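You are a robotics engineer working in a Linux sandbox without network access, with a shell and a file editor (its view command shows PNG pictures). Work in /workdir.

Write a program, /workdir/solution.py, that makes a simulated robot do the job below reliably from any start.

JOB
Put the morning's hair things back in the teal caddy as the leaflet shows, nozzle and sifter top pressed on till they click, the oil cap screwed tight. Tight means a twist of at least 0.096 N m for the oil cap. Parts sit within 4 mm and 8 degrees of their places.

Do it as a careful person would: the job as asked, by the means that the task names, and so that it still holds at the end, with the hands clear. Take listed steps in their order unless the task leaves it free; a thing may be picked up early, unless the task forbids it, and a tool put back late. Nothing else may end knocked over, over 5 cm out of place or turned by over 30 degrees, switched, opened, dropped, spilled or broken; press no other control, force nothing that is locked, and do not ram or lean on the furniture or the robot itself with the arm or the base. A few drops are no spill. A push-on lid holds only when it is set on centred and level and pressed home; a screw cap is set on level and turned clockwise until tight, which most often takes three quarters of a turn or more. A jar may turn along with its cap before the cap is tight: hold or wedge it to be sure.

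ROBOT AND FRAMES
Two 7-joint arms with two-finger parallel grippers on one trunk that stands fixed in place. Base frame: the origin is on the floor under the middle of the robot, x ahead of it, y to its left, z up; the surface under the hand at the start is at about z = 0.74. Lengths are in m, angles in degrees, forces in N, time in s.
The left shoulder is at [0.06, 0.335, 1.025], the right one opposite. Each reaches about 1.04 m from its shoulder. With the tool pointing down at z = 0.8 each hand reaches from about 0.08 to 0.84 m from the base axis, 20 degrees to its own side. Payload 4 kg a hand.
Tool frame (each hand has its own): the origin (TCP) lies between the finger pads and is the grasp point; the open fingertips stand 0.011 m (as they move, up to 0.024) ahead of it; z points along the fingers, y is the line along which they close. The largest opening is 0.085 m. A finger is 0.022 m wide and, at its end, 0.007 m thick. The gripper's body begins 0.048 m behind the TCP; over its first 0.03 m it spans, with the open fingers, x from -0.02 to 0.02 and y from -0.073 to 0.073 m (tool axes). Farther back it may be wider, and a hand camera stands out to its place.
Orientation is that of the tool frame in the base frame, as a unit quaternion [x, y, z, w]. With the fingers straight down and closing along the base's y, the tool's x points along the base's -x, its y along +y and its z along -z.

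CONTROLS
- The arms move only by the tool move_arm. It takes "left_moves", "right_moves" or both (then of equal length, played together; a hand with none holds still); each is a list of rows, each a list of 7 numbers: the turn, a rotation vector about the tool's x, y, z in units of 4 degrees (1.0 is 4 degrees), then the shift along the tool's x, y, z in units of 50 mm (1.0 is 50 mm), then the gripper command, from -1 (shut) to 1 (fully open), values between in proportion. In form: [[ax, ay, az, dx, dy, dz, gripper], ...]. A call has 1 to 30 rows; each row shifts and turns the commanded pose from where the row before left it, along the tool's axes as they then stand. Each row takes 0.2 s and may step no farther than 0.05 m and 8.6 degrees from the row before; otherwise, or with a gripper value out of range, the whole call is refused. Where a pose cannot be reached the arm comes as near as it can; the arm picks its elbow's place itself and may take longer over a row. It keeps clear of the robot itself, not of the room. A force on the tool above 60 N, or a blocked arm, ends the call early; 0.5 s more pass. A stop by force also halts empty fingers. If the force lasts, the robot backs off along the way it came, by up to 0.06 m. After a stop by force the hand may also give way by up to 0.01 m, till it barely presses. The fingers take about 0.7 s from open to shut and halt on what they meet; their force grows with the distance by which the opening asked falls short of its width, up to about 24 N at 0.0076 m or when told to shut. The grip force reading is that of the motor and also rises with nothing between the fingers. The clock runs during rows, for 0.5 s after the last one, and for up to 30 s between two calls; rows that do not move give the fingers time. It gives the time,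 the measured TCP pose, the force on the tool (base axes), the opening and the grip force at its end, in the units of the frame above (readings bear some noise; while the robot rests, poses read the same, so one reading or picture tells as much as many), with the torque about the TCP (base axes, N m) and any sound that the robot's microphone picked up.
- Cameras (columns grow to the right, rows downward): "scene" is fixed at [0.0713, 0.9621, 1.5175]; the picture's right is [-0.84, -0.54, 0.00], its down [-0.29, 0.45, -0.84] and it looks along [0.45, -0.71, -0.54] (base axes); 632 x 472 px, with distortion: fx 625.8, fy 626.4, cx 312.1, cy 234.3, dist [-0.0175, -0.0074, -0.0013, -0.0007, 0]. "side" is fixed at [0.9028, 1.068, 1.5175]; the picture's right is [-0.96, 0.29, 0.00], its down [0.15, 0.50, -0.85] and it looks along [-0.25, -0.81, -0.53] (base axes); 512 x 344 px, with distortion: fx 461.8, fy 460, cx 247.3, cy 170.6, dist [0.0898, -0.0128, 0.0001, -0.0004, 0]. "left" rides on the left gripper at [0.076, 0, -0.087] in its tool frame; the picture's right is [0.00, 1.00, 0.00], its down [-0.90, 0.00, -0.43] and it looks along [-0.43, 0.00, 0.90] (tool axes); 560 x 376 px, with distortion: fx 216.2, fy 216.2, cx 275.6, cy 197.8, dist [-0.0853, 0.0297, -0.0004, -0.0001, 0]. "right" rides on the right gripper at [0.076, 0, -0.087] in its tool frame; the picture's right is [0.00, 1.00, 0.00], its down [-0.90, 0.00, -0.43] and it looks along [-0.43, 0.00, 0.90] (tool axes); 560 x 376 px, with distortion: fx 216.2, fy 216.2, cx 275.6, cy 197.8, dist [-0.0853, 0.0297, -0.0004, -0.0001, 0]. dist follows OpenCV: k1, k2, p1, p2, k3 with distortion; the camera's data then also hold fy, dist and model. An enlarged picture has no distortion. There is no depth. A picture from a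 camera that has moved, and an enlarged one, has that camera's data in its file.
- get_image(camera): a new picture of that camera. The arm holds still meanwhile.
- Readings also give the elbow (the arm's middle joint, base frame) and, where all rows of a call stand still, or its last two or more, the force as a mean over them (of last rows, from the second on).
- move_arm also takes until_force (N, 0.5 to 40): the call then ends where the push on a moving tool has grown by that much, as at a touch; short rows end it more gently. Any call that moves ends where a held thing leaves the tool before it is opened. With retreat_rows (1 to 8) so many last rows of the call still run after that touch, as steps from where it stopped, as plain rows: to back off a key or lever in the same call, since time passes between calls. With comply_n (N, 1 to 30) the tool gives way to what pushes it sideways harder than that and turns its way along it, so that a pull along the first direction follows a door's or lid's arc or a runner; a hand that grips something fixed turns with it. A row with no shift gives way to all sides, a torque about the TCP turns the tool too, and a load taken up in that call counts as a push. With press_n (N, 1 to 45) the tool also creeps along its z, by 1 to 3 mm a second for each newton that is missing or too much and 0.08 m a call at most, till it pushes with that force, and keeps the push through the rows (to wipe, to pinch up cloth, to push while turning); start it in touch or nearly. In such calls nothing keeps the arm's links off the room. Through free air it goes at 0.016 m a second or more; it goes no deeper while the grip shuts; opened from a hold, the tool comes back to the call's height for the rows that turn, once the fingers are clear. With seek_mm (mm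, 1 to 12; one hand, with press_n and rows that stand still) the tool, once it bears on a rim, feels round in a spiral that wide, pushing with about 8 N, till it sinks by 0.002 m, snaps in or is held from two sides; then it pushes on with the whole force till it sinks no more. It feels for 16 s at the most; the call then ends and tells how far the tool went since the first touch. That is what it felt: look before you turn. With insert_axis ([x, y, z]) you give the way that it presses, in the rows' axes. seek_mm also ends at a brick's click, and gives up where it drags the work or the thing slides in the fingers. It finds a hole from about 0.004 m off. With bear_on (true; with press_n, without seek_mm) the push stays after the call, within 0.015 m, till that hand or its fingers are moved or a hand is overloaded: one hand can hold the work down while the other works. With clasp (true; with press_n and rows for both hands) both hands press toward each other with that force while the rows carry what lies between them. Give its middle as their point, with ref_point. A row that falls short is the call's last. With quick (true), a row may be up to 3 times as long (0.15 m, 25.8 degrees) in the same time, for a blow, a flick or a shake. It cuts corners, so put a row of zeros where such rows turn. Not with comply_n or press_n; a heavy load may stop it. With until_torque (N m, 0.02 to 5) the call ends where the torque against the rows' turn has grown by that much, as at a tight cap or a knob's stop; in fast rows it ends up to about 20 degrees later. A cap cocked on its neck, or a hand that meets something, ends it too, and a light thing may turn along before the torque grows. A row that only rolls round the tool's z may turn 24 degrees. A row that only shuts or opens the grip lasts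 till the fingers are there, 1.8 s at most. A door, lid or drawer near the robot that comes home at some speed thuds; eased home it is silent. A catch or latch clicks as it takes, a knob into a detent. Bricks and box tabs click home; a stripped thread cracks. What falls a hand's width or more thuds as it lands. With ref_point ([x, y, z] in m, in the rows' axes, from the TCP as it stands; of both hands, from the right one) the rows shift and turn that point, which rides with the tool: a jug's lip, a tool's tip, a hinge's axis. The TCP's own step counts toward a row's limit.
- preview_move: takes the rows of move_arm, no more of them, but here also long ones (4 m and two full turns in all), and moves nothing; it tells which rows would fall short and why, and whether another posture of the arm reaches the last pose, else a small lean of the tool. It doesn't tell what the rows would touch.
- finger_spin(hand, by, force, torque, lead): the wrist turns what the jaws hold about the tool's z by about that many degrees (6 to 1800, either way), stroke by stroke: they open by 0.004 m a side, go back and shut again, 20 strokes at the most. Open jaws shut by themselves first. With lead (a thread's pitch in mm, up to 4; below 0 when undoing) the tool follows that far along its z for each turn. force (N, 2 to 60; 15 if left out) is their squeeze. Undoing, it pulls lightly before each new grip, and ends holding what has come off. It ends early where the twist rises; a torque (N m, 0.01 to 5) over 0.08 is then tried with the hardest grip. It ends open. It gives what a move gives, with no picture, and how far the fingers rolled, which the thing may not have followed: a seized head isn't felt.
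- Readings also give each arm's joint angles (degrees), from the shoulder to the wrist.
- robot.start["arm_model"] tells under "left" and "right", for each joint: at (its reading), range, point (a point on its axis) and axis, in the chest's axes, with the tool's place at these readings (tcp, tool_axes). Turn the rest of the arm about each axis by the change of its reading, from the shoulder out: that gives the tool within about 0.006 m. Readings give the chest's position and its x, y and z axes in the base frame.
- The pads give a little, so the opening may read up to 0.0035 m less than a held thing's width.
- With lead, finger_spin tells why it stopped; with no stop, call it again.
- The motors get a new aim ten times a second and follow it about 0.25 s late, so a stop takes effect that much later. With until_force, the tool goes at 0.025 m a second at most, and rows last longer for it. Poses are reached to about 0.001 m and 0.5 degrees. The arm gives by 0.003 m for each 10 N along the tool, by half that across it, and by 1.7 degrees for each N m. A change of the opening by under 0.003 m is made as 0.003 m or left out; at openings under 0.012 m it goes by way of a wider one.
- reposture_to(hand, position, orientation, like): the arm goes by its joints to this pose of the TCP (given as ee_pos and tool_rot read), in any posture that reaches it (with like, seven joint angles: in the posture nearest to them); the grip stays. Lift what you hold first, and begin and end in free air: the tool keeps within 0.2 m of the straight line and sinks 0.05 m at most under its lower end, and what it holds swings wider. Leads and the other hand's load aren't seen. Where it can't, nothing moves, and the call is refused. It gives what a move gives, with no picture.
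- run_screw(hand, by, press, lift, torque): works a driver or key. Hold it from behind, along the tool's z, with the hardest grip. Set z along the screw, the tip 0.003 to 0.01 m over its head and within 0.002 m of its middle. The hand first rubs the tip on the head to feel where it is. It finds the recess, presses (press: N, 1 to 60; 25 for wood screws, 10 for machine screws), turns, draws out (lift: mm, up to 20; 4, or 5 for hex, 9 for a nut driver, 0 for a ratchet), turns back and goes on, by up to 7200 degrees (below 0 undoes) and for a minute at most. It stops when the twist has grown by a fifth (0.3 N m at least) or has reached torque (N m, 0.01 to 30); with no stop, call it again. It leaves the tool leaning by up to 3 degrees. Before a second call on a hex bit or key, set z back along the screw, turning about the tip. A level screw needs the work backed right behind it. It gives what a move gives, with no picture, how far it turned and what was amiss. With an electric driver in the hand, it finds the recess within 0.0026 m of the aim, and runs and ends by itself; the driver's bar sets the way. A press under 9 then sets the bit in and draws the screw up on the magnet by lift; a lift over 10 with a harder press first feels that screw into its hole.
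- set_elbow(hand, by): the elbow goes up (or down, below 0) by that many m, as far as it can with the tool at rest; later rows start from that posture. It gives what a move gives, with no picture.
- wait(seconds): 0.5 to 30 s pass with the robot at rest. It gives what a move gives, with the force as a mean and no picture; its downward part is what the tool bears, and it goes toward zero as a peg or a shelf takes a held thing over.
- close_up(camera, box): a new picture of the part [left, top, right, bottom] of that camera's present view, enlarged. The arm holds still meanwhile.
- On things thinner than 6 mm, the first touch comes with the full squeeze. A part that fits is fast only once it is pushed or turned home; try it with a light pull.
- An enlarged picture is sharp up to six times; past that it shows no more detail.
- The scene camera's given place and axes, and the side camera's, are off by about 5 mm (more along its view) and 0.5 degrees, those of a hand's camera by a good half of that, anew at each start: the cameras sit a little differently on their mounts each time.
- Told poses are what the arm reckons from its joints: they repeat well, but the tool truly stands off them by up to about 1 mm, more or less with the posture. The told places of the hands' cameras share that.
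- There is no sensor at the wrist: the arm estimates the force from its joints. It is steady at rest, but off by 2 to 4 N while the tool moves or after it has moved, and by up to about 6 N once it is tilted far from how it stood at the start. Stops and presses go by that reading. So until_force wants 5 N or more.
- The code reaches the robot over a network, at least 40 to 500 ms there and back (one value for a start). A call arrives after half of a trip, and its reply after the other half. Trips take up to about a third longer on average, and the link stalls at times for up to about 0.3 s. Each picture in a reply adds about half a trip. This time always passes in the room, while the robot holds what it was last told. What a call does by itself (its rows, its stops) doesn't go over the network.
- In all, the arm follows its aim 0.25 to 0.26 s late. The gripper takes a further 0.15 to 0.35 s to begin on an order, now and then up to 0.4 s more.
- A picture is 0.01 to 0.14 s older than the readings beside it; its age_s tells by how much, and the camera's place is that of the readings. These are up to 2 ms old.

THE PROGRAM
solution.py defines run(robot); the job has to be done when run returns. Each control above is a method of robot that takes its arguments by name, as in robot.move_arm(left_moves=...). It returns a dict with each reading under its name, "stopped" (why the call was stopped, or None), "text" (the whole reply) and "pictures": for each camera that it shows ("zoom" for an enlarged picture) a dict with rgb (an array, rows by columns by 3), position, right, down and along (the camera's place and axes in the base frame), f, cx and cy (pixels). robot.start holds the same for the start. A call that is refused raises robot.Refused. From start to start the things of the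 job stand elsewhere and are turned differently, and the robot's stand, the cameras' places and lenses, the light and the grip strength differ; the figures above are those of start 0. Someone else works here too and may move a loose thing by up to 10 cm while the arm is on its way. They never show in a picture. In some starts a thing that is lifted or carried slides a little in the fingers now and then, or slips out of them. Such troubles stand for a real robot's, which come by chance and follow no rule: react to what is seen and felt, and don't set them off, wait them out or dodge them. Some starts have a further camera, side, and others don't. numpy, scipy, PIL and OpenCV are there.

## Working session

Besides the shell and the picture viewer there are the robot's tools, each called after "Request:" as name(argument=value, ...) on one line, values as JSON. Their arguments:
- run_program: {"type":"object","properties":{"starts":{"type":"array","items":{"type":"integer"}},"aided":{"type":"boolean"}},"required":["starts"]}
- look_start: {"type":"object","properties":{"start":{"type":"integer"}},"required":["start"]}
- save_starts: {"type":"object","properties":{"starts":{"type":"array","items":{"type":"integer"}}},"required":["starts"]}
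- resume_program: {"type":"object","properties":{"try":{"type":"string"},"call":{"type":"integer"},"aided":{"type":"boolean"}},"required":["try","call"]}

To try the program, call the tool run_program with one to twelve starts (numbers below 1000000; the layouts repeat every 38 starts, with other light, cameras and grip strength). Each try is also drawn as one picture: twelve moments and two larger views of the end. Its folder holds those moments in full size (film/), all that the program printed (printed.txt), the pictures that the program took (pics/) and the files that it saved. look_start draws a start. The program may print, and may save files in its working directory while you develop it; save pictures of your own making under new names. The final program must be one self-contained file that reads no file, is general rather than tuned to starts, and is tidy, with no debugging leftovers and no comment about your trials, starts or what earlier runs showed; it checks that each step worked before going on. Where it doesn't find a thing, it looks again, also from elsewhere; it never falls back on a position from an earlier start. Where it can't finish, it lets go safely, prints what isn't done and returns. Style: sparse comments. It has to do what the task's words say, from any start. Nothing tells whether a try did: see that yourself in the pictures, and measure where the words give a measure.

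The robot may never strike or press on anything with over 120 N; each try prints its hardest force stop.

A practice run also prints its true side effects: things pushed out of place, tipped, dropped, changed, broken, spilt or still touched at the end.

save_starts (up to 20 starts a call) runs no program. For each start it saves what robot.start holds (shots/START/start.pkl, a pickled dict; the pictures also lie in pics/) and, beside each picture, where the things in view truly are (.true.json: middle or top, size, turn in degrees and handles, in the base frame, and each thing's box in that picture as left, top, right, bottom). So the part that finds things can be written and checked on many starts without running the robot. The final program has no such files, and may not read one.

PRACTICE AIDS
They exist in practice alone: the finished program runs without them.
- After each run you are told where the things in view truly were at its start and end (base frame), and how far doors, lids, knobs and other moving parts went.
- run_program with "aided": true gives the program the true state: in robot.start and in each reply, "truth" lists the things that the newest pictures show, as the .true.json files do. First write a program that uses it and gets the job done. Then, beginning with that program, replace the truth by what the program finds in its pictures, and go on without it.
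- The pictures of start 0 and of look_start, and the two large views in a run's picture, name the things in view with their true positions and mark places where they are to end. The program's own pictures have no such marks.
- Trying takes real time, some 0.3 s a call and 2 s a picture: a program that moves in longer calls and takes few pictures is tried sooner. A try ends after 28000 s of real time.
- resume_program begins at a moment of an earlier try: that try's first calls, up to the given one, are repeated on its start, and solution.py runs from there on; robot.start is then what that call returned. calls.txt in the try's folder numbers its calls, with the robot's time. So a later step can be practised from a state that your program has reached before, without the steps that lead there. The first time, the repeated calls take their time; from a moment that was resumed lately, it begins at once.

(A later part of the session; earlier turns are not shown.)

```bash
cd /workdir; ls; wc -l src/*; cat src/a_geometry.py src/c_arm.py
```

```text
__pycache__
build.sh
dev
pics
runs
shots
solution.py
src
start0
tmp
tools_m.py
tools_t.py
  199 src/a_geometry.py
  335 src/b_vision.py
  189 src/c_arm.py
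   81 src/d_things.py
  219 src/e_plan.py
  659 src/f_job.py
 1682 total
"""Put the hair things back in the caddy, in the order that the leaflet shows.

Lengths are in millimetres and angles in degrees. A pose is a 4x4 matrix, or a stack of them.
"""
from copy import copy
from itertools import product

import cv2
import numpy as np
from numpy.linalg import inv, norm
from scipy.ndimage import gaussian_filter1d
from scipy.optimize import least_squares
from scipy.spatial.transform import Rotation

X, Y, Z = range(3)
TABLE = 740
PLAY = 8  # between each open pad and the thing
HOVER = 20  # between a carried thing and the mouth that it goes into
THREAD = 3  # the oil cap's pitch
TIGHT = 0.096  # N m
DETOUR = 45  # what setting a thing down and picking it up again costs the planner


class Trouble(Exception):
    """A step did not go as planned."""


# ---------------------------------------------------------------- poses

def pose(turn=(0, 0, 0), at=(0, 0, 0)):
    turn, at = np.broadcast_arrays(np.asarray(turn, float), np.asarray(at, float))
    T = np.zeros(turn.shape[:-1] + (4, 4))
    T[..., :3, :3] = Rotation.from_rotvec(np.radians(turn).reshape(-1, 3)).as_matrix().reshape(turn.shape + (3,))
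    T[..., :3, 3], T[..., 3, 3] = at, 1
    return T


def about(axis, angle):
    return pose(np.multiply.outer(angle, np.eye(3)[axis]))


def along(axis, distance):
    return pose(at=np.multiply.outer(distance, np.eye(3)[axis]))


def from_axes(axes, metres):
    return pose(Rotation.from_matrix(np.transpose(axes)).as_rotvec(degrees=True), 1000 * np.array(metres))


def apply(T, points):
    return np.asarray(points) @ T[..., :3, :3].swapaxes(-1, -2) + T[..., None, :3, 3]


def turn_of(T):
    return Rotation.from_matrix(T[..., :3, :3]).as_rotvec(degrees=True)


def apart(A, B):
    """Distance and angle between two poses."""
    D = inv(A) @ B
    return norm(D[..., :3, 3], axis=-1), norm(turn_of(D), axis=-1)


def blend(A, B, share):
    D = inv(A) @ B
    return A @ pose(np.multiply.outer(share, turn_of(D)), np.multiply.outer(share, D[:3, 3]))


def upright(T):
    return pose((0, 0, np.degrees(np.arctan2(T[Y, X], T[X, X]))), T[:3, 3])


def angle_between(a, b):
    return np.degrees(np.arctan2(norm(np.cross(a, b), axis=-1), np.sum(a * b, -1)))


def wrap(angle, period=360):
    return (angle + period / 2) % period - period / 2


def grid(*ranges):
    return [values.ravel() for values in np.meshgrid(*ranges, indexing='ij')]


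# ---------------------------------------------------------------- shapes

class Part:
    """A closed surface through a stack of rings, with a rounded box around it."""

    def __init__(self, rings, corner=0):
        rings = np.array(rings, float)
        count, n = rings.shape[:2]
        self.points = np.vstack([rings.reshape(-1, 3), rings[0].mean(0), rings[-1].mean(0)])
        i, j, last = np.arange(n), (np.arange(n) + 1) % n, (count - 1) * n
        faces = [np.c_[j, i, np.full(n, count * n)], np.c_[last + i, last + j, np.full(n, count * n + 1)]]
        for k in range(0, last, n):
            faces += [k + np.c_[i, j, n + j], k + np.c_[i, n + j, n + i]]
        self.faces = np.vstack(faces)
        low, high = self.points.min(0), self.points.max(0)
        self.box = pose(at=(low + high) / 2), (high - low) / 2, corner


def lathe(profile, x=0, y=0):
    a = np.arange(32) * np.pi / 16
    rings = [np.c_[x + r * np.cos(a), y + r * np.sin(a), np.full(32, z)] for r, z in profile]
    return Part(rings, max(r for r, _ in profile))


def block(profile, x=0, y=0, corner=0):
    quarter = np.radians([0, 30, 60, 90] if corner else [0])
    signs = (1, 1), (-1, 1), (-1, -1), (1, -1)
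    return Part([[(x + sx * (a - corner) + corner * np.cos(t + k * np.pi / 2),
                   y + sy * (b - corner) + corner * np.sin(t + k * np.pi / 2), z)
                  for k, (sx, sy) in enumerate(signs) for t in quarter] for a, b, z in profile], corner)


def pebble(half, height, radius):
    t = np.radians([0, 30, 60, 90])
    sizes, rises = half - radius * (1 - np.sin(t)), radius * (1 - np.cos(t))
    return block(np.r_[np.c_[sizes, sizes, rises], np.c_[sizes, sizes, height - rises][::-1]], corner=radius)


def oval(profile, z):
    t = np.arange(32) * np.pi / 16
    return Part([np.c_[a * np.cos(t), np.full(32, y), z - b * np.sin(t)] for a, b, y in profile])


def well(x, y, top, a, b=None, wall=4.5):
    profile = (wall, 14), (wall, top), (2, top), (0, top - 2), (0, 14)
    if b is None:
        return lathe([(a + out, z) for out, z in profile], x, y)
    return block([(a + out, b + out, z) for out, z in profile], x, y)


def box_distance(points, box):
    centre, half, corner = box
    d = np.abs((points - centre[:3, 3]) @ centre[:3, :3]) - half
    a, b = d[..., 0] + corner, d[..., 1] + corner
    side = np.hypot(np.maximum(a, 0), np.maximum(b, 0)) + np.minimum(np.maximum(a, b), 0) - corner
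    return np.hypot(np.maximum(side, 0), np.maximum(d[..., 2], 0)) + np.minimum(np.maximum(side, d[..., 2]), 0)


class Thing:
    """A rigid thing. Its z runs up from its foot when it is in the caddy, where -y is the front.

    parts: what shows clear edges and the colour (hue range and least saturation); vague: what does
    not; rests: the ways in which it can stand or lie; step: the least turn about z that leaves its
    outline the same (0 for a round thing); levels: how high over the table it may be found.
    """

    def __init__(self, name, parts, colour, vague=(), rests=('stand',), step=0, levels=(0, 6)):
        self.name, self.colour, self.step, self.levels = name, colour, step, levels
        self.parts, self.plain = [*parts, *vague], len(parts)
        self.tinted = np.vstack([part.points for part in parts])
        starts = np.cumsum([0] + [len(part.points) for part in self.parts])
        self.points = np.vstack([part.points for part in self.parts])
        self.faces = np.vstack([part.faces + start for part, start in zip(self.parts, starts)])
        a, b, c = self.points[self.faces.T]
        self.normals = np.cross(b - a, c - a)
        self.normals /= norm(self.normals, axis=1, keepdims=True)
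        ends = np.sort(np.vstack([self.faces[:, pair] for pair in ([0, 1], [1, 2], [2, 0])]), 1)
        order = np.lexsort(ends.T).reshape(-1, 2)
        order = order[ends[order[:, 0], 0] < starts[len(parts)]]
        self.edges, self.sides = ends[order[:, 0]], order % len(self.faces)
        self.solid = self.faces[:, 0] < starts[len(parts)]
        self.creased = np.sum(self.normals[self.sides[:, 0]] * self.normals[self.sides[:, 1]], 1) < 0.85
        self.height = self.points[:, Z].max()
        self.middle = along(Z, self.height / 2)
        self.radius = norm(self.points - self.middle[:3, 3], axis=1).max()
        self.rests = [self.resting(way) for way in rests]
        self.base, self.local, self.lost = None, None, False

    def resting(self, way):
        """The poses on the table, over all turns, with the middle above the origin."""
        T = about(X, {'stand': 0, 'back': -90, 'face': 90, 'head': 180, 'nose': -110}[way]) @ inv(self.middle)
        T = along(Z, TABLE - apply(T, [*self.points, (0, 0, 0)])[:, Z].min()) @ T
        span = (self.step or 1) if way in ('stand', 'head') else 360
        return about(Z, np.arange(0, span, 12)) @ T

    @property
    def pose(self):
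        return self.local if self.base is None else self.base.pose @ self.local

    @pose.setter
    def pose(self, T):
        self.local = T if self.base is None else inv(self.base.pose) @ T

    @property
    def centre(self):
        return (self.pose @ self.middle)[:3, 3]

    def ride_on(self, base):
        T = self.pose
        self.base = base
        self.pose = T

    def boxes(self):
        T = self.pose
        return [(T @ part.box[0], *part.box[1:]) for part in self.parts]


# ---------------------------------------------------------------- arms

def fingertip(opening):
    """How far the fingertips stand ahead of the TCP."""
    return 24 - 57.15 + np.sqrt(57.15 ** 2 - (opening / 2 - 6) ** 2)


def hand_spheres(opening):
    """Rows of x, y, z and radius in the tool frame."""
    half, tip = opening / 2, fingertip(opening)
    side = [(x, half + 3.5, tip - back, 3.5) for x in (-7.5, 0, 7.5) for back in (3.5, 11, 18.5, 26, 33.5)]
    side += [(x, half + y, tip, 0) for x in (-11, 11) for y in (0, 7)]
    side += [(x, half + 7, tip - back, 6.5) for x in (-4.5, 4.5) for back in (21, 32)]
    side += [(x, y, z, 11) for x in (-9, 9) for y, z in (
        (half + 6, tip - 47), (half + 22, tip - 47), (half / 2 + 38, tip / 2 - 56), (half / 2 + 14, tip / 2 - 54),
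        (56, -70), (52, -88), (20, -60))]
    side += [(60, 22, -148, 30)]
    body = [(0, 0, z, r) for z, r in ((-90, 42), (-135, 46), (-180, 48), (-225, 48), (-270, 48))]
    body += [(-41, 0, -93, 19), (-41, 0, -110, 19), (82, 0, -97, 22), (55, 0, -104, 16)]
    return np.vstack([side, np.multiply(side, [1, -1, 1, 1]), body])


class Arm:
    def __init__(self, robot, name):
        self.robot, self.name = robot, name
        start, model = robot.start, robot.start['arm_model'][name]
        chest = from_axes(start['chest axes'], start['chest position'])
        self.zero = np.array(model['at'])
        self.pivots = apply(chest, 1000 * np.array(model['point']))
        self.axes = np.array(model['axis']) @ chest[:3, :3].T
        self.axes /= norm(self.axes, axis=1, keepdims=True)
        self.cross = np.cross(np.eye(3), self.axes[:, None])
        self.tool = chest @ from_axes(model['tool_axes'], model['tcp'])
        self.shoulder, self.wrist = self.pivots[1], apply(inv(self.tool), self.pivots)[5]
        self.side = np.sign(self.shoulder[Y])
        self.heard = ''
        self.read(start)
        self.aim, self.asked, self.held = self.pose, 85, None

    def read(self, reply):
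        name = self.name
        turn = Rotation.from_quat(reply[name + '_tool_rot']).as_rotvec(degrees=True)
        self.pose = pose(turn, 1000 * np.array(reply[name + '_ee_pos']))
        self.joints = np.array(reply[name + '_joint angles'])
        self.opening, self.squeeze = 1000 * reply[name + '_opening'], reply[name + '_gripper_force']
        self.force, self.torque = np.array(reply[name + '_force']), np.array(reply[name + '_wrist_torque'])
        self.stopped, self.fell_short = reply.get('stopped'), 'out of reach' in reply.get('text', '')
        self.heard += str(reply.get('heard', ''))

    @property
    def clicked(self):
        return 'snap' in self.heard or 'click' in self.heard

    def forward(self, joints):
        """The tool's pose, a point on each joint's axis, and the axes."""
        turn = np.radians(joints - self.zero)[..., None, None]
        links = np.zeros(turn.shape[:-2] + (4, 4))
        links[..., :3, :3] = R = np.eye(3) + np.sin(turn) * self.cross + (1 - np.cos(turn)) * (self.cross @ self.cross)
        links[..., :3, 3], links[..., 3, 3] = self.pivots - (R @ self.pivots[..., None])[..., 0], 1
        for k in range(1, 7):
            links[..., k, :, :] = links[..., k - 1, :, :] @ links[..., k, :, :]
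        R = links[..., :3, :3]
        return (links[..., 6, :, :] @ self.tool, (R @ self.pivots[..., None])[..., 0] + links[..., :3, 3],
                (R @ self.axes[..., None])[..., 0])

    def newton(self, joints, goals, free, columns):
        """One step of the free joints toward the goals, and the error before it."""
        tools, pivots, axes = self.forward(joints)
        offset = (goals - tools)[..., :3, 3] / 300
        twist = np.cross(tools[..., :3, columns], goals[..., :3, columns], axis=-2).sum(-1) / min(len(columns), 2)
        moves = np.cross(axes, tools[..., None, :3, 3] - pivots) / 300
        if len(columns) == 1:
            axes = axes - axes @ tools[..., :3, Z, None] * tools[..., None, :3, Z]
        slope = np.concatenate([moves, axes], -1) * np.array(free)[:, None]
        error = np.concatenate([offset, twist], -1)
        step = slope @ np.linalg.solve(slope.swapaxes(-1, -2) @ slope + 1e-4 * np.eye(6), error[..., None])
        step = np.degrees(step[..., 0])
        return joints + step / np.maximum(1, np.abs(step).max(-1, keepdims=True) / 20), norm(error, axis=-1)

    def natural(self, goals):
        """Joint angles with the elbow on top; NaN where there are none."""
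        reach = apply(goals, [self.wrist])[..., 0, :] - self.shoulder
        joints = np.tile([0., 40, 0, 70, 0, 70, 0], reach.shape[:-1] + (1,))
        joints[..., 0] = np.degrees(np.arctan2(reach[..., Y], reach[..., X])) * self.axes[0, Z]
        for _ in range(14):
            joints, error = self.newton(joints, goals, (1, 1, 0, 1, 1, 1, 0), [Z])
        tools, _, axes = self.forward(joints)
        now, then = tools[..., :3, X], goals[..., :3, X]
        joints[..., 6] = np.degrees(np.arctan2(np.sum(np.cross(now, then) * axes[..., 6, :], -1), np.sum(now * then, -1)))
        found = (error < 2e-3) & (np.sum(tools[..., :3, Z] * goals[..., :3, Z], -1) > 0)
        return np.where(found[..., None], joints, np.nan)

    def follow(self, tools):
        """The joint angles that the arm is expected to take along a path."""
        joints, path = self.joints, []
        for tool in tools:
            for _ in range(3):
                joints = self.newton(joints, tool, (1,) * 7, [X, Y, Z])[0]
            path.append(joints)

    @staticmethod
    def strain(joints):
        """A cost that grows near the joints' limits and near a straight elbow or wrist."""
        limits = np.array([[-130, -60, -140, 9, -140, 14, -163], [130, 110, 140, 139, 140, 112, 163]])
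        easy = np.array([[-100, -40, -110, 52, -100, 34, -123], [100, 90, 110, 119, 100, 92, 123]])
        excess = ((joints[..., None, :] - easy) / (limits - easy)).max(-2).clip(0)
        return np.where((excess < 1).all(-1), np.sum((3 * excess) ** 2, -1), np.inf)

    def spheres(self, joints=None, opening=None, tools=None, load=True):
        """Centres and radii that cover the arm, the hand and what it holds."""
        modelled, pivots, _ = self.forward(self.joints if joints is None else joints)
        if tools is None:
            tools = self.pose if joints is None else modelled
        hand = hand_spheres(self.opening if opening is None else opening)
        if self.held and load:
            skin = apply(self.held.local, self.held.skin)
            hand = np.vstack([hand, np.c_[skin, np.zeros(len(skin))]])
        share = np.linspace(0, 1, 7)[:, None]
        links = [pivots[..., [a], :] * (1 - share) + pivots[..., [b], :] * share for a, b in ((1, 3), (3, 5))]
        return np.concatenate([apply(tools, hand[:, :3]), *links], -2), np.r_[hand[:, 3], np.full(14, 55)]

    def send(self, steps, **options):
        command = self.asked / 42.5 - 1
        rows = [[*map(float, turn_of(step) / 4), *map(float, step[:3, 3] / 50), float(command)] for step in steps]
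        self.read(self.robot.move_arm(**{self.name + '_moves': rows}, **options))

    def move(self, tools, stride=45, **options):
        """Pass through the poses. The robot keeps its own commanded pose, which aim keeps track of."""
        path = [self.aim]
        for tool in tools:
            distance, angle = apart(path[-1], tool)
            count = 1 + int(max(distance / stride, angle / 8.4))
            path += list(blend(path[-1], tool, np.arange(1, count + 1) / count))
        steps = inv(path[:-1]) @ path[1:]
        for k in range(0, len(steps), 30):
            self.send(steps[k:k + 30], **options)
            if self.stopped or self.fell_short:
                break
        astray = self.stopped or self.fell_short or np.dot((1, 2), apart(path[-1], self.pose)) > 15
        self.aim = self.pose if astray else blend(path[-1], self.pose, 0.4)
        self.check_hold()

    def go(self, tool, within=2.0, stride=25):
        """Move straight to a pose through free air."""
        for _ in range(3):
            distance, angle = apart(self.pose, tool)
            if distance < within and angle < within / 2.5 + 0.2:
                return
            self.move([tool], stride)
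            if self.stopped:
                break
        distance, angle = apart(self.pose, tool)
        if distance > 3 or angle > 2:
            raise Trouble(f'the {self.name} hand did not get where it was sent')

    def feel(self, tool, force=8, stride=10):
        """Move straight toward a pose until something is touched; returns how far short it ended."""
        self.move([tool], stride, until_force=force)
        return apart(self.pose, tool)[0]

    def press(self, force, seek=0):
        """Press straight down, feeling round for the way in if there is a width to seek."""
        options = {'seek_mm': int(seek)} if seek else {}
        self.send([np.eye(4)] * 10, press_n=force, insert_axis=[*map(float, -self.pose[Z, :3])], **options)
        self.aim = self.pose

    def grip(self, opening):
        self.asked = np.clip(opening, 0, 85)
        self.send([np.eye(4)])

    def rest(self):
        self.read(self.robot.wait(seconds=0.5))

    def raise_elbow(self):
        self.read(self.robot.set_elbow(hand=self.name, by=0.15))

    def let_go(self):
        thing, self.held = self.held, None
        thing.ride_on(None)

    def check_hold(self):
        if self.held and (self.opening < self.width - 4.5 or 'left the' in str(self.stopped)):
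            thing = self.held
            thing.lost, thing.levels = True, (0, 6, 14)
            self.let_go()
            raise Trouble(f'the {thing.name} slipped out of the fingers')
```

```bash
cd /workdir; cat src/f_job.py | head -420
```

```text
# ---------------------------------------------------------------- the job

class Job(Planner):
    def __init__(self, robot):
        super().__init__([Arm(robot, 'left'), Arm(robot, 'right')])
        self.robot = robot
        pictures = robot.start['pictures']
        self.fixed = [name for name in pictures if name not in ('left', 'right')]
        self.first = {name: View(picture, Camera(0.5 if name in self.fixed else 0.15), self.spheres())
                      for name, picture in pictures.items()}
        for arm in self.arms:
            arm.lens = inv(arm.pose) @ self.first[arm.name].told
        self.views = list(self.first.values())

    def spheres(self):
        centres, radii = zip(*(arm.spheres(load=False) for arm in self.arms))
        return np.vstack(centres), np.hstack(radii)

    def around(self, thing):
        return [(other, other.pose) for other in (self.caddy, *self.items)
                if other is not thing and other.local is not None]

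    # Moving about

    def travel(self, arm, goal, opening=None):
        """Go to a pose through free air, with the other arm out of the way."""
        self.park(self.other(arm))
        self.drive(arm, goal, opening)

    def park(self, arm):
        spot = np.array([220, 340 * arm.side, 1100])
        if norm(arm.pose[:3, 3] - spot) > 20:
            joints = arm.natural(pose((0, 180, 0), spot))
            joints[6] = np.clip(arm.joints[6], -120, 120)
            self.drive(arm, arm.forward(joints)[0])

    def drive(self, arm, goal, opening=None):
        opening = arm.asked if opening is None else min(opening, 85)
        try:
            for _ in range(3):
                planned, arm.asked = self.route(arm, goal, opening), opening
                if self.play(arm, planned[1:]):
                    break
                arm.raise_elbow()
            arm.go(goal, 2.5)
        except Trouble:
            self.shunned.append((arm, goal))
            raise
        if abs(arm.opening - opening) > 3 and not arm.held:
            arm.grip(opening)

    def play(self, arm, planned):
        """Follow a route, lifting the elbow where it would stray; returns whether all of it was in reach."""
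        least = 0
        while len(planned):
            tools, pivots, _ = arm.forward(planned)
            joints = arm.follow(tools)
            links = self.room(arm, *arm.spheres(joints))[0][:, -14:].min(1)
            drift = norm(arm.forward(joints)[1][:, 3] - pivots[:, 3], axis=1)
            fine = (drift < 70) | ((drift < 125) & (links > 25) & np.isfinite(arm.strain(joints)))
            count = len(tools) if fine.all() else max(fine.argmin(), least)
            if count:
                arm.move(tools[:count])
                if arm.stopped:
                    raise Trouble(f'the {arm.name} arm was stopped on its way')
                if arm.fell_short:
                    return False
            planned, least = planned[count:], 5
            if len(planned):
                arm.raise_elbow()
        return True

    # Looking

    def look(self, name, points=None):
        """A picture from a camera, enlarged to the given points if there are any."""
        first, arm = self.first[name], next((arm for arm in self.arms if arm.name == name), None)
        if points is None:
            picture = self.robot.get_image(camera=name)['pictures'][name]
        else:
            lens = copy(first)
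            lens.told = arm.pose @ arm.lens if arm else first.told
            pixels = np.clip(lens.project(points), 0, lens.size)
            half = lens.size * np.clip(np.max(np.ptp(pixels, axis=0) / lens.size) * 0.55, 0.11, 0.5)
            centre = np.clip((pixels.min(0) + pixels.max(0)) / 2, half, lens.size - half)
            box = [int(value) for value in (*centre - half, *centre + half)]
            picture = self.robot.close_up(camera=name, box=box)['pictures']['zoom']
        if arm:
            arm.pose = from_axes([picture[key] for key in ('right', 'down', 'along')], picture['position']) @ inv(arm.lens)
        return View(picture, first.camera, self.spheres())

    def look_at(self, name, thing, margin=12):
        points = apply(thing.pose, thing.skin if thing in self.items else thing.points)
        return self.look(name, np.vstack([points + way * margin for way in (*np.eye(3), *-np.eye(3))]))

    def look_from(self, point, distance, liking=lambda rays, joints: 0, arms=None):
        """Bring a hand's camera to bear on a point; returns that hand."""
        options = [(*self.choose_view(arm, point, distance, liking), arm) for arm in arms or self.arms if not arm.held]
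        cost, tool, arm = min(options, key=lambda option: option[0] - option[2].side * point[Y] / 100)
        if np.isinf(cost):
            raise Trouble('no camera can be brought to bear')
        self.travel(arm, tool, 85)
        return arm

    def sweep(self, point):
        """Enlarged pictures of the table around a point."""
        arm = self.look_from(point, 380)
        return [self.look(arm.name), self.look(arm.name, point + 170 * np.vstack([np.eye(3)[:2], -np.eye(3)[:2]]))]

    def search(self, thing, views, near=None):
        """Find a thing in these pictures, or else in new ones from all over the table."""
        spots = [np.array([x, y, TABLE]) for x in (450, 720) for y in (-400, -130, 130, 400)]
        near = self.caddy.centre if near is None and thing is not self.caddy else near
        if near is not None:
            spots = [np.r_[near[:2], TABLE]] + sorted(spots, key=lambda point: norm(point - near))
        for point in spots + [None]:
            score, T = spot(views, thing, self.possible(thing))
            if score > (0.3 if point is not None else 0.2):
                self.found(thing, T)
                return views
            if point is not None:
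                views = views + self.sweep(point)
        raise Trouble(f'the {thing.name} was not found')

    def found(self, thing, T):
        if thing is self.caddy and thing.local is not None and T[:3, X] @ thing.pose[:3, X] < 0:
            T = T @ about(Z, 180)
        thing.base, thing.local, thing.lost = None, T, False
        if thing in self.items:
            thing.facing_known = not thing.printed

    def possible(self, thing):
        def allowed(T):
            centre = (T @ thing.middle)[:3, 3]
            taken = any(norm(centre - other.centre) < 18 for other, _ in self.around(thing) if not other.lost)
            if self.board.local is not None and thing in self.items:
                beyond = min(box_distance(np.r_[centre[:2], TABLE + 3], under.boxes()[0])
                             for under in (self.board, self.caddy))
                raised = apply(T, thing.points)[:, Z].min() > TABLE + 3
                taken |= beyond > 8 if raised else beyond < -2 and thing.colour is not None
            return on_table(T) and not taken and (centre[X] < self.back + 100 or len(self.fences) > 3)
        return allowed

    def calibrate(self):
        """Find the caddy, and by looking at it from several sides, how each camera sits on its mount."""
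        caddy = self.caddy
        self.views = self.search(caddy, self.views)
        close = []
        for arm in sorted(self.arms, key=lambda arm: arm.side * caddy.pose[Y, 3]):
            for k, roll in enumerate(np.sign(arm.joints[6]) * np.array([125, 45, -45, -125])):
                self.look_from(caddy.centre, 330, lambda rays, joints: ((joints[:, 6] - roll) / 25) ** 2 + sum(
                    3 * np.exp(-angle_between(rays, caddy.centre - view.eye) / 20)
                    for view in close if view.camera is self.first[arm.name].camera), [arm])
                self.views.append(self.look(arm.name))
                close.append(self.look_at(arm.name, caddy, 8))
        for arm in self.arms:
            self.park(arm)
        close += [self.look_at(name, caddy, 40) for name in self.fixed]
        start = climb(self.views, caddy, caddy.pose)[1]
        trials = [[fit([view], caddy, climb([view], caddy, start @ about(Z, flip))[1], (5, 5, 2, 0.4, 0.4, 2))
                   for view in close] for flip in (0, 180)]
        matches = np.array([[edge_match([view], caddy, T) for view, T in zip(close, poses)] for poses in trials])
        flip = matches.sum(1).argmax()
        corners = np.transpose(grid((-120, 0, 120), (-70, 70), (14, 50)))
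        seen = [(view, view.project(apply(T, corners))) for view, T, match in zip(close, trials[flip], matches[flip])
                if match > 0.6 * np.median(matches[flip])]

        def misses(x):
            caddy.pose = start @ about(Z, 180 * flip) @ pose((0, 0, x[2]), (x[0], x[1], 0))
            for first, error in zip(self.first.values(), x[3:].reshape(-1, 6)):
                first.camera.mount = pose(0.35 * error[:3], 3.5 * error[3:])
            return np.r_[x[3:], np.ravel([(view.project(apply(caddy.pose, corners)) - pixels)
                                          / view.scale(caddy.centre) for view, pixels in seen])]

        misses(least_squares(misses, np.zeros(3 + 6 * len(self.first)), loss='soft_l1').x)

    def survey(self):
        for y in (-230, 280):
            self.views += self.sweep(np.array([620, y, TABLE]))
        for thing in self.board, *self.items:
            self.views = self.search(thing, self.views)
        points = np.vstack([apply(thing.pose, thing.points) for thing in (self.caddy, self.board, *self.items)])
        self.fence_in(points[:, X].max() + 10, points[:, Y].min(), points[:, Y].max() + 35)

    def notice(self, views):
        """Catch up with loose things that are no longer where they were."""
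        for thing in self.caddy, *self.items:
            if thing.base is None and sum(evidence(view, thing, thing.pose)[1] for view in views) > 0.4:
                old, allowed = support(views, thing, thing.pose), self.possible(thing)
                if old < 0.25:
                    score, T = spot(views, thing, lambda T: allowed(T) and norm(T[:3, 3] - thing.pose[:3, 3]) < 140)
                    if score > max(0.33, old + 0.2) and norm((T @ thing.middle)[:3, 3] - thing.centre) > 20:
                        self.found(thing, T)

    def find_again(self, thing):
        near = thing.centre
        views = self.sweep(np.r_[near[:2], TABLE]) + [self.look(name) for name in self.fixed]
        if thing is self.caddy:
            self.search(thing, views, near)
            thing.pose = fit(views[1:], thing, thing.pose, (3, 3, 0.3, 0.01, 0.01, 2), others=self.around(thing))
            return
        if norm((near - thing.seat[:3, 3])[:2]) < 30:
            thing.pose = pose(at=thing.seat[:3, 3]) @ upright(thing.pose * [1, 1, 1, 0])
            if self.height_in_seat(thing, [self.look_at(name, thing, 20) for name in self.watchers()], 0.5) is not None:
                self.settle(thing)
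                return
        self.search(thing, views, near)

    def watchers(self):
        """The fixed cameras, and that of the hand that has last been sent out."""
        return [max(self.arms, key=lambda arm: arm.pose[X, 3]).name, *self.fixed]

    def measure(self, thing, views):
        """Fit the thing to close pictures, trying the other ways in which it may rest there unless it fits well."""
        others, middle = self.around(thing), thing.middle

        def fitted(T):
            lying = thing.grips_at(T) is thing.side
            spread = (3, 3, 3, 3, 3, 3) if lying else (3, 3, 2, 0.2, 0.2, 12 if thing.step else 0.01)
            T = fit(views, thing, T, spread, others=others)
            return min(edge_match([view], thing, T, others) for view in views), T

        colour, T = climb(views, thing, thing.pose)
        match, T = fitted(T)
        rivals = [thing.pose @ middle @ about(axis, 180) @ inv(middle) for axis in (X, Y, Z) if thing.step == 360]
        if match < 0.7 and colour < 0.8:
            place = pose(at=(*thing.centre[:2], apply(thing.pose, thing.points)[:, Z].min() - TABLE))
            rivals += [place @ rest for rests in thing.rests[:2] for rest in rests[::4]]
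        for score, rival in sorted((climb(views, thing, rival) for rival in rivals), key=lambda pair: -pair[0])[:2]:
            better, rival = fitted(rival) if score > colour - 0.1 else (0, None)
            if better > match + 0.08:
                match, T = better, rival
                thing.facing_known = not thing.printed
        colour = support(views, thing, T)
        if colour < 0.2 or match < (0.25 if colour > 0.55 else 0.4):
            thing.lost = True
            raise Trouble(f'the {thing.name} is not where it was thought to be')
        thing.pose = T

    def read_label(self, bottle, views):
        """Turn the bottle's frame so that its labels are on its front and back."""
        x, z = np.meshgrid(np.arange(-12, 12.5), np.arange(37, 71))
        votes = 0
        for view, quarter in product(views, range(4)):
            T = bottle.pose @ about(Z, 90 * quarter)
            points = apply(T, np.c_[x.ravel(), np.full(x.size, -20.2), z.ravel()])
            facing = np.cos(np.radians(angle_between(-T[:3, Y], view.eye - points.mean(0))))
            seen = view.visible(points, self.around(bottle))
            if facing > 0.25 and seen.mean() > 0.6 and view.scale(bottle.centre) > 1.5:
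                green = view.at(view.smooth, view.project(points))[:, 1].reshape(x.shape)
                detail = np.abs(green - cv2.GaussianBlur(green, (0, 0), 3)).ravel()[seen].mean()
                votes += (-1) ** quarter * facing * np.clip(np.log(detail / 0.035), -1, 1)
        bottle.pose = bottle.pose @ about(Z, 90 * (votes < 0))
        bottle.facing_known = abs(votes) > 0.2

    def read_print(self, shaker, views):
        """Turn the shaker's frame so that its flower is at the front, or else its least seen side."""
        angles = np.arange(0, 360, 2)
        spin, z = grid(angles, np.arange(57, 77.5))
        outward = np.c_[np.sin(np.radians(spin)), -np.cos(np.radians(spin)), np.zeros(len(z))]
        points = apply(shaker.pose, 21 * outward + np.outer(z, (0, 0, 1)))
        ink, weight = np.zeros((2, len(z)))
        for view in views:
            facing = np.cos(np.radians(angle_between(outward @ shaker.pose[:3, :3].T, view.eye - points)))
            seen = (facing > 0.2) & view.visible(points, self.around(shaker))
            red, green, _ = (view.at(view.rgb, view.project(points)) / view.camera.white + 10).T
            share = seen * (facing - 0.2) * min(view.scale(shaker.centre), 2) ** 2
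            ink, weight = ink + share * np.clip((red / green - 1.12) / 0.12, 0, 1), weight + share
        ink, weight = (values.reshape(len(angles), -1).mean(1) for values in (ink / (weight + 0.005), weight))
        peak = angles[gaussian_filter1d(ink, 6, mode='wrap').argmax()]
        offsets = wrap(angles - peak)
        near = np.abs(offsets) < 29
        found = ink[near].mean() > 0.2
        shaker.facing_known = found and weight[near].min() > 0.25
        turn = (peak + np.average(offsets[near], weights=ink[near]) if found
                else angles[gaussian_filter1d(weight, 15, mode='wrap').argmin()])
        shaker.pose = shaker.pose @ about(Z, turn)

    def find_front(self, thing):
        """Look at a printed thing from the side until its print has been read."""
        read, views = self.read_label if thing.step else self.read_print, []
        if not thing.placed:
            read(thing, [self.look_at(name, thing, 20) for name in self.fixed])
        for _ in range(4):
            fronts = -(thing.pose @ about(Z, np.arange(0, 360, thing.step or 360)))[:, :3, Y]
            arm = self.look_from(thing.centre, 210, lambda rays, joints: (
                25 * np.maximum((rays @ fronts.T).min(1) + 0.6, 0)
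                + sum(6 * np.exp(-angle_between(rays, thing.centre - view.eye) / 20) for view in views)))
            before = thing.centre
            if not thing.placed:
                self.notice([self.look(arm.name), self.look('scene')])
            views = views * int(norm(thing.centre - before) < 5) + [self.look_at(arm.name, thing, 20)]
            if thing.placed:
                thing.pose = fit(views[-1:], thing, thing.pose, (1, 1, 0.5, 0.2, 0.2, 1), others=self.around(thing))
            else:
                self.measure(thing, views[-2:])
            read(thing, views)
            if thing.facing_known:
                return

    def measure_held(self, arm, view):
        """Fit the held thing between the pads, and follow a slide if the pictures speak clearly for one."""
        thing, others = arm.held, self.around(arm.held)
        views = [view] + [self.look_at(name, thing, 20) for name in self.fixed]
        poses = [fit(views, thing, thing.pose, (s, 0.4, s, 0.4, s, 0.6), arm.pose, others) for s in (1, 4)]
        steady, slid = (edge_match(views + views[:1], thing, T, others) for T in poses)
        thing.pose = poses[int(slid > steady + 0.05)]

    def measure_seat(self, thing, view):
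        """Fit the caddy, and the thing's parent in it, to a close picture."""
        caddy, parent = self.caddy, thing.parent
        caddy.pose = fit([view], caddy, caddy.pose, (2, 2, 0.6, 0.05, 0.05, 0.3), thing.seat, self.around(caddy))
        if edge_match([view], caddy, caddy.pose, self.around(caddy)) < 0.3:
            caddy.lost = True
            raise Trouble('the caddy is not where it was')
        if parent is not caddy:
            parent.pose = fit([view], parent, parent.pose, (0.5, 0.5, 0.2, 0.6, 0.6, 1), parent.pose, self.around(parent))

    # Handling

    def inspect(self, thing):
        """Look closely from above and from the hand's place before the grip; returns the hand and its grip."""
        views = []
        for _ in range(5):
            if not views and not thing.facing_known:
                self.find_front(thing)
            cost, arm, grips, grip = self.choose_pick(thing, thing.pose)
            if np.isinf(cost):
                raise Trouble(f'neither hand can get at the {thing.name}')
            hover, opening = thing.pose @ grip @ along(Z, -grips.back), grips.width + 2 * PLAY
            if not views:
                shifts = np.array([(-65, 0, -30), (-45, 55, -30), (-45, -55, -30), (0, 75, -20), (0, -75, -20),
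                                   (-65, 0, -70), (0, 75, -70), (0, -75, -70), (60, 0, -20), (0, 0, -60), (0, 0, 0)])
                tools = hover @ pose(at=shifts)
                self.travel(arm, tools[self.rate(arm, tools, 85, [self.other(arm)], cost=np.arange(11)).argmin()], 85)
                before = thing.pose
                self.notice([self.look(arm.name), self.look('scene')])
                if thing.pose is before:
                    views = [self.look_at(arm.name, thing, 22)]
                    self.measure(thing, views)
                continue
            self.travel(arm, hover, max(opening, 70))
            views = views[:1] + [self.look_at(arm.name, thing)]
            before = thing.pose
            self.measure(thing, views)
            # The same grip serves if the thing's frame has only been turned by the measurement.
            tools = thing.pose @ grips.poses
            distance, angle = apart(before @ grip, tools)
            k = np.argmin(distance + angle)
            if grips is thing.grips_at(thing.pose) and distance[k] + angle[k] < 30:
                cost = self.rate_pick(arm, thing, thing.pose)
                if np.isfinite(cost[k]):
                    return arm, grips, grips.poses[k]
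        raise Trouble(f'no good grip on the {thing.name} was found')

    def close_on(self, arm, thing, grips, grip):
        tool = thing.pose @ grip
        arm.asked = grips.width + 2 * PLAY
        arm.move([tool @ along(Z, -grips.back + 8)])
        arm.go(tool @ along(Z, -grips.back + 12), 0.8)
        if arm.feel(tool) > 3:
            raise Trouble(f'the fingers met something on their way to the {thing.name}')
        arm.grip(0)
        if abs(arm.opening - grips.width) > 4:
            thing.lost = not thing.base
            raise Trouble(f'the fingers did not close on the {thing.name}')
        arm.grips, arm.width = grips, arm.opening

    def take(self, arm, thing):
        """From now on the thing rides between the pads, which have centred it."""
        thing.ride_on(arm)
        arm.held = thing
        thing.local = along(Y, -apply(thing.local, [(0, 0, np.clip(inv(thing.local)[Z, 3], 0, thing.height))])[0, Y]) @ thing.local

    def pick(self, thing):
        arm, grips, grip = self.inspect(thing)
        lift = self.lift(thing, thing.pose)
        self.close_on(arm, thing, grips, grip)
        self.take(arm, thing)
        arm.move([along(Z, 4) @ arm.aim, along(Z, lift) @ arm.aim], 15)

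    def release(self, arm):
        width, back = arm.grips.width, arm.grips.back
        if arm.held:
            arm.let_go()
        arm.grip(width + 2 * PLAY)
        arm.move([arm.aim @ along(Z, -8), arm.aim @ along(Z, -back)], 25)

    def set_down(self, arm):
        thing = arm.held
        self.measure_held(arm, self.look_at(arm.name, thing))
        # Of the ways in which it can rest, take the one that keeps the tool most nearly upright.
        rests = np.array([rests[0] for rests in thing.rests])
        if not thing.step or arm.grips is thing.side:
            rests = (rests[:, None] @ about(Z, np.arange(0, 360, 90 if thing.step == 90 else 360 if thing.step else 5))).reshape(-1, 4, 4)
        rest = rests[(rests @ inv(thing.local))[:, Z, Z].argmin()]
        T = self.choose_stand(arm, thing, rest)
        self.travel(arm, along(Z, 25) @ T @ inv(thing.local))
        self.measure_held(arm, self.look_at(arm.name, thing))
        arm.feel(along(Z, -3) @ T @ inv(thing.local), 6)
        self.release(arm)
        thing.pose = T

    def hand_over(self, giver, tool, grip):
        thing, taker = giver.held, self.other(giver)
        self.travel(giver, tool)
        side = self.look_at(giver.name, thing)
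        self.measure_held(giver, side)
        self.drive(taker, thing.pose @ grip @ along(Z, -thing.top.back), max(thing.top.width + 2 * PLAY, 50))
        thing.pose = fit([side, self.look_at(taker.name, thing)], thing, thing.pose, (1.5, 1.5, 1.5, 0.7, 0.7, 0.7))
        self.close_on(taker, thing, thing.top, grip)
        giver.held = None
        self.take(taker, thing)
        giver.grip(giver.grips.width + 40)
        giver.move([giver.aim @ along(Z, -70)], 25)
        taker.rest()
        taker.check_hold()
        views = [self.look_at(arm.name, thing) for arm in (giver, taker)]
```

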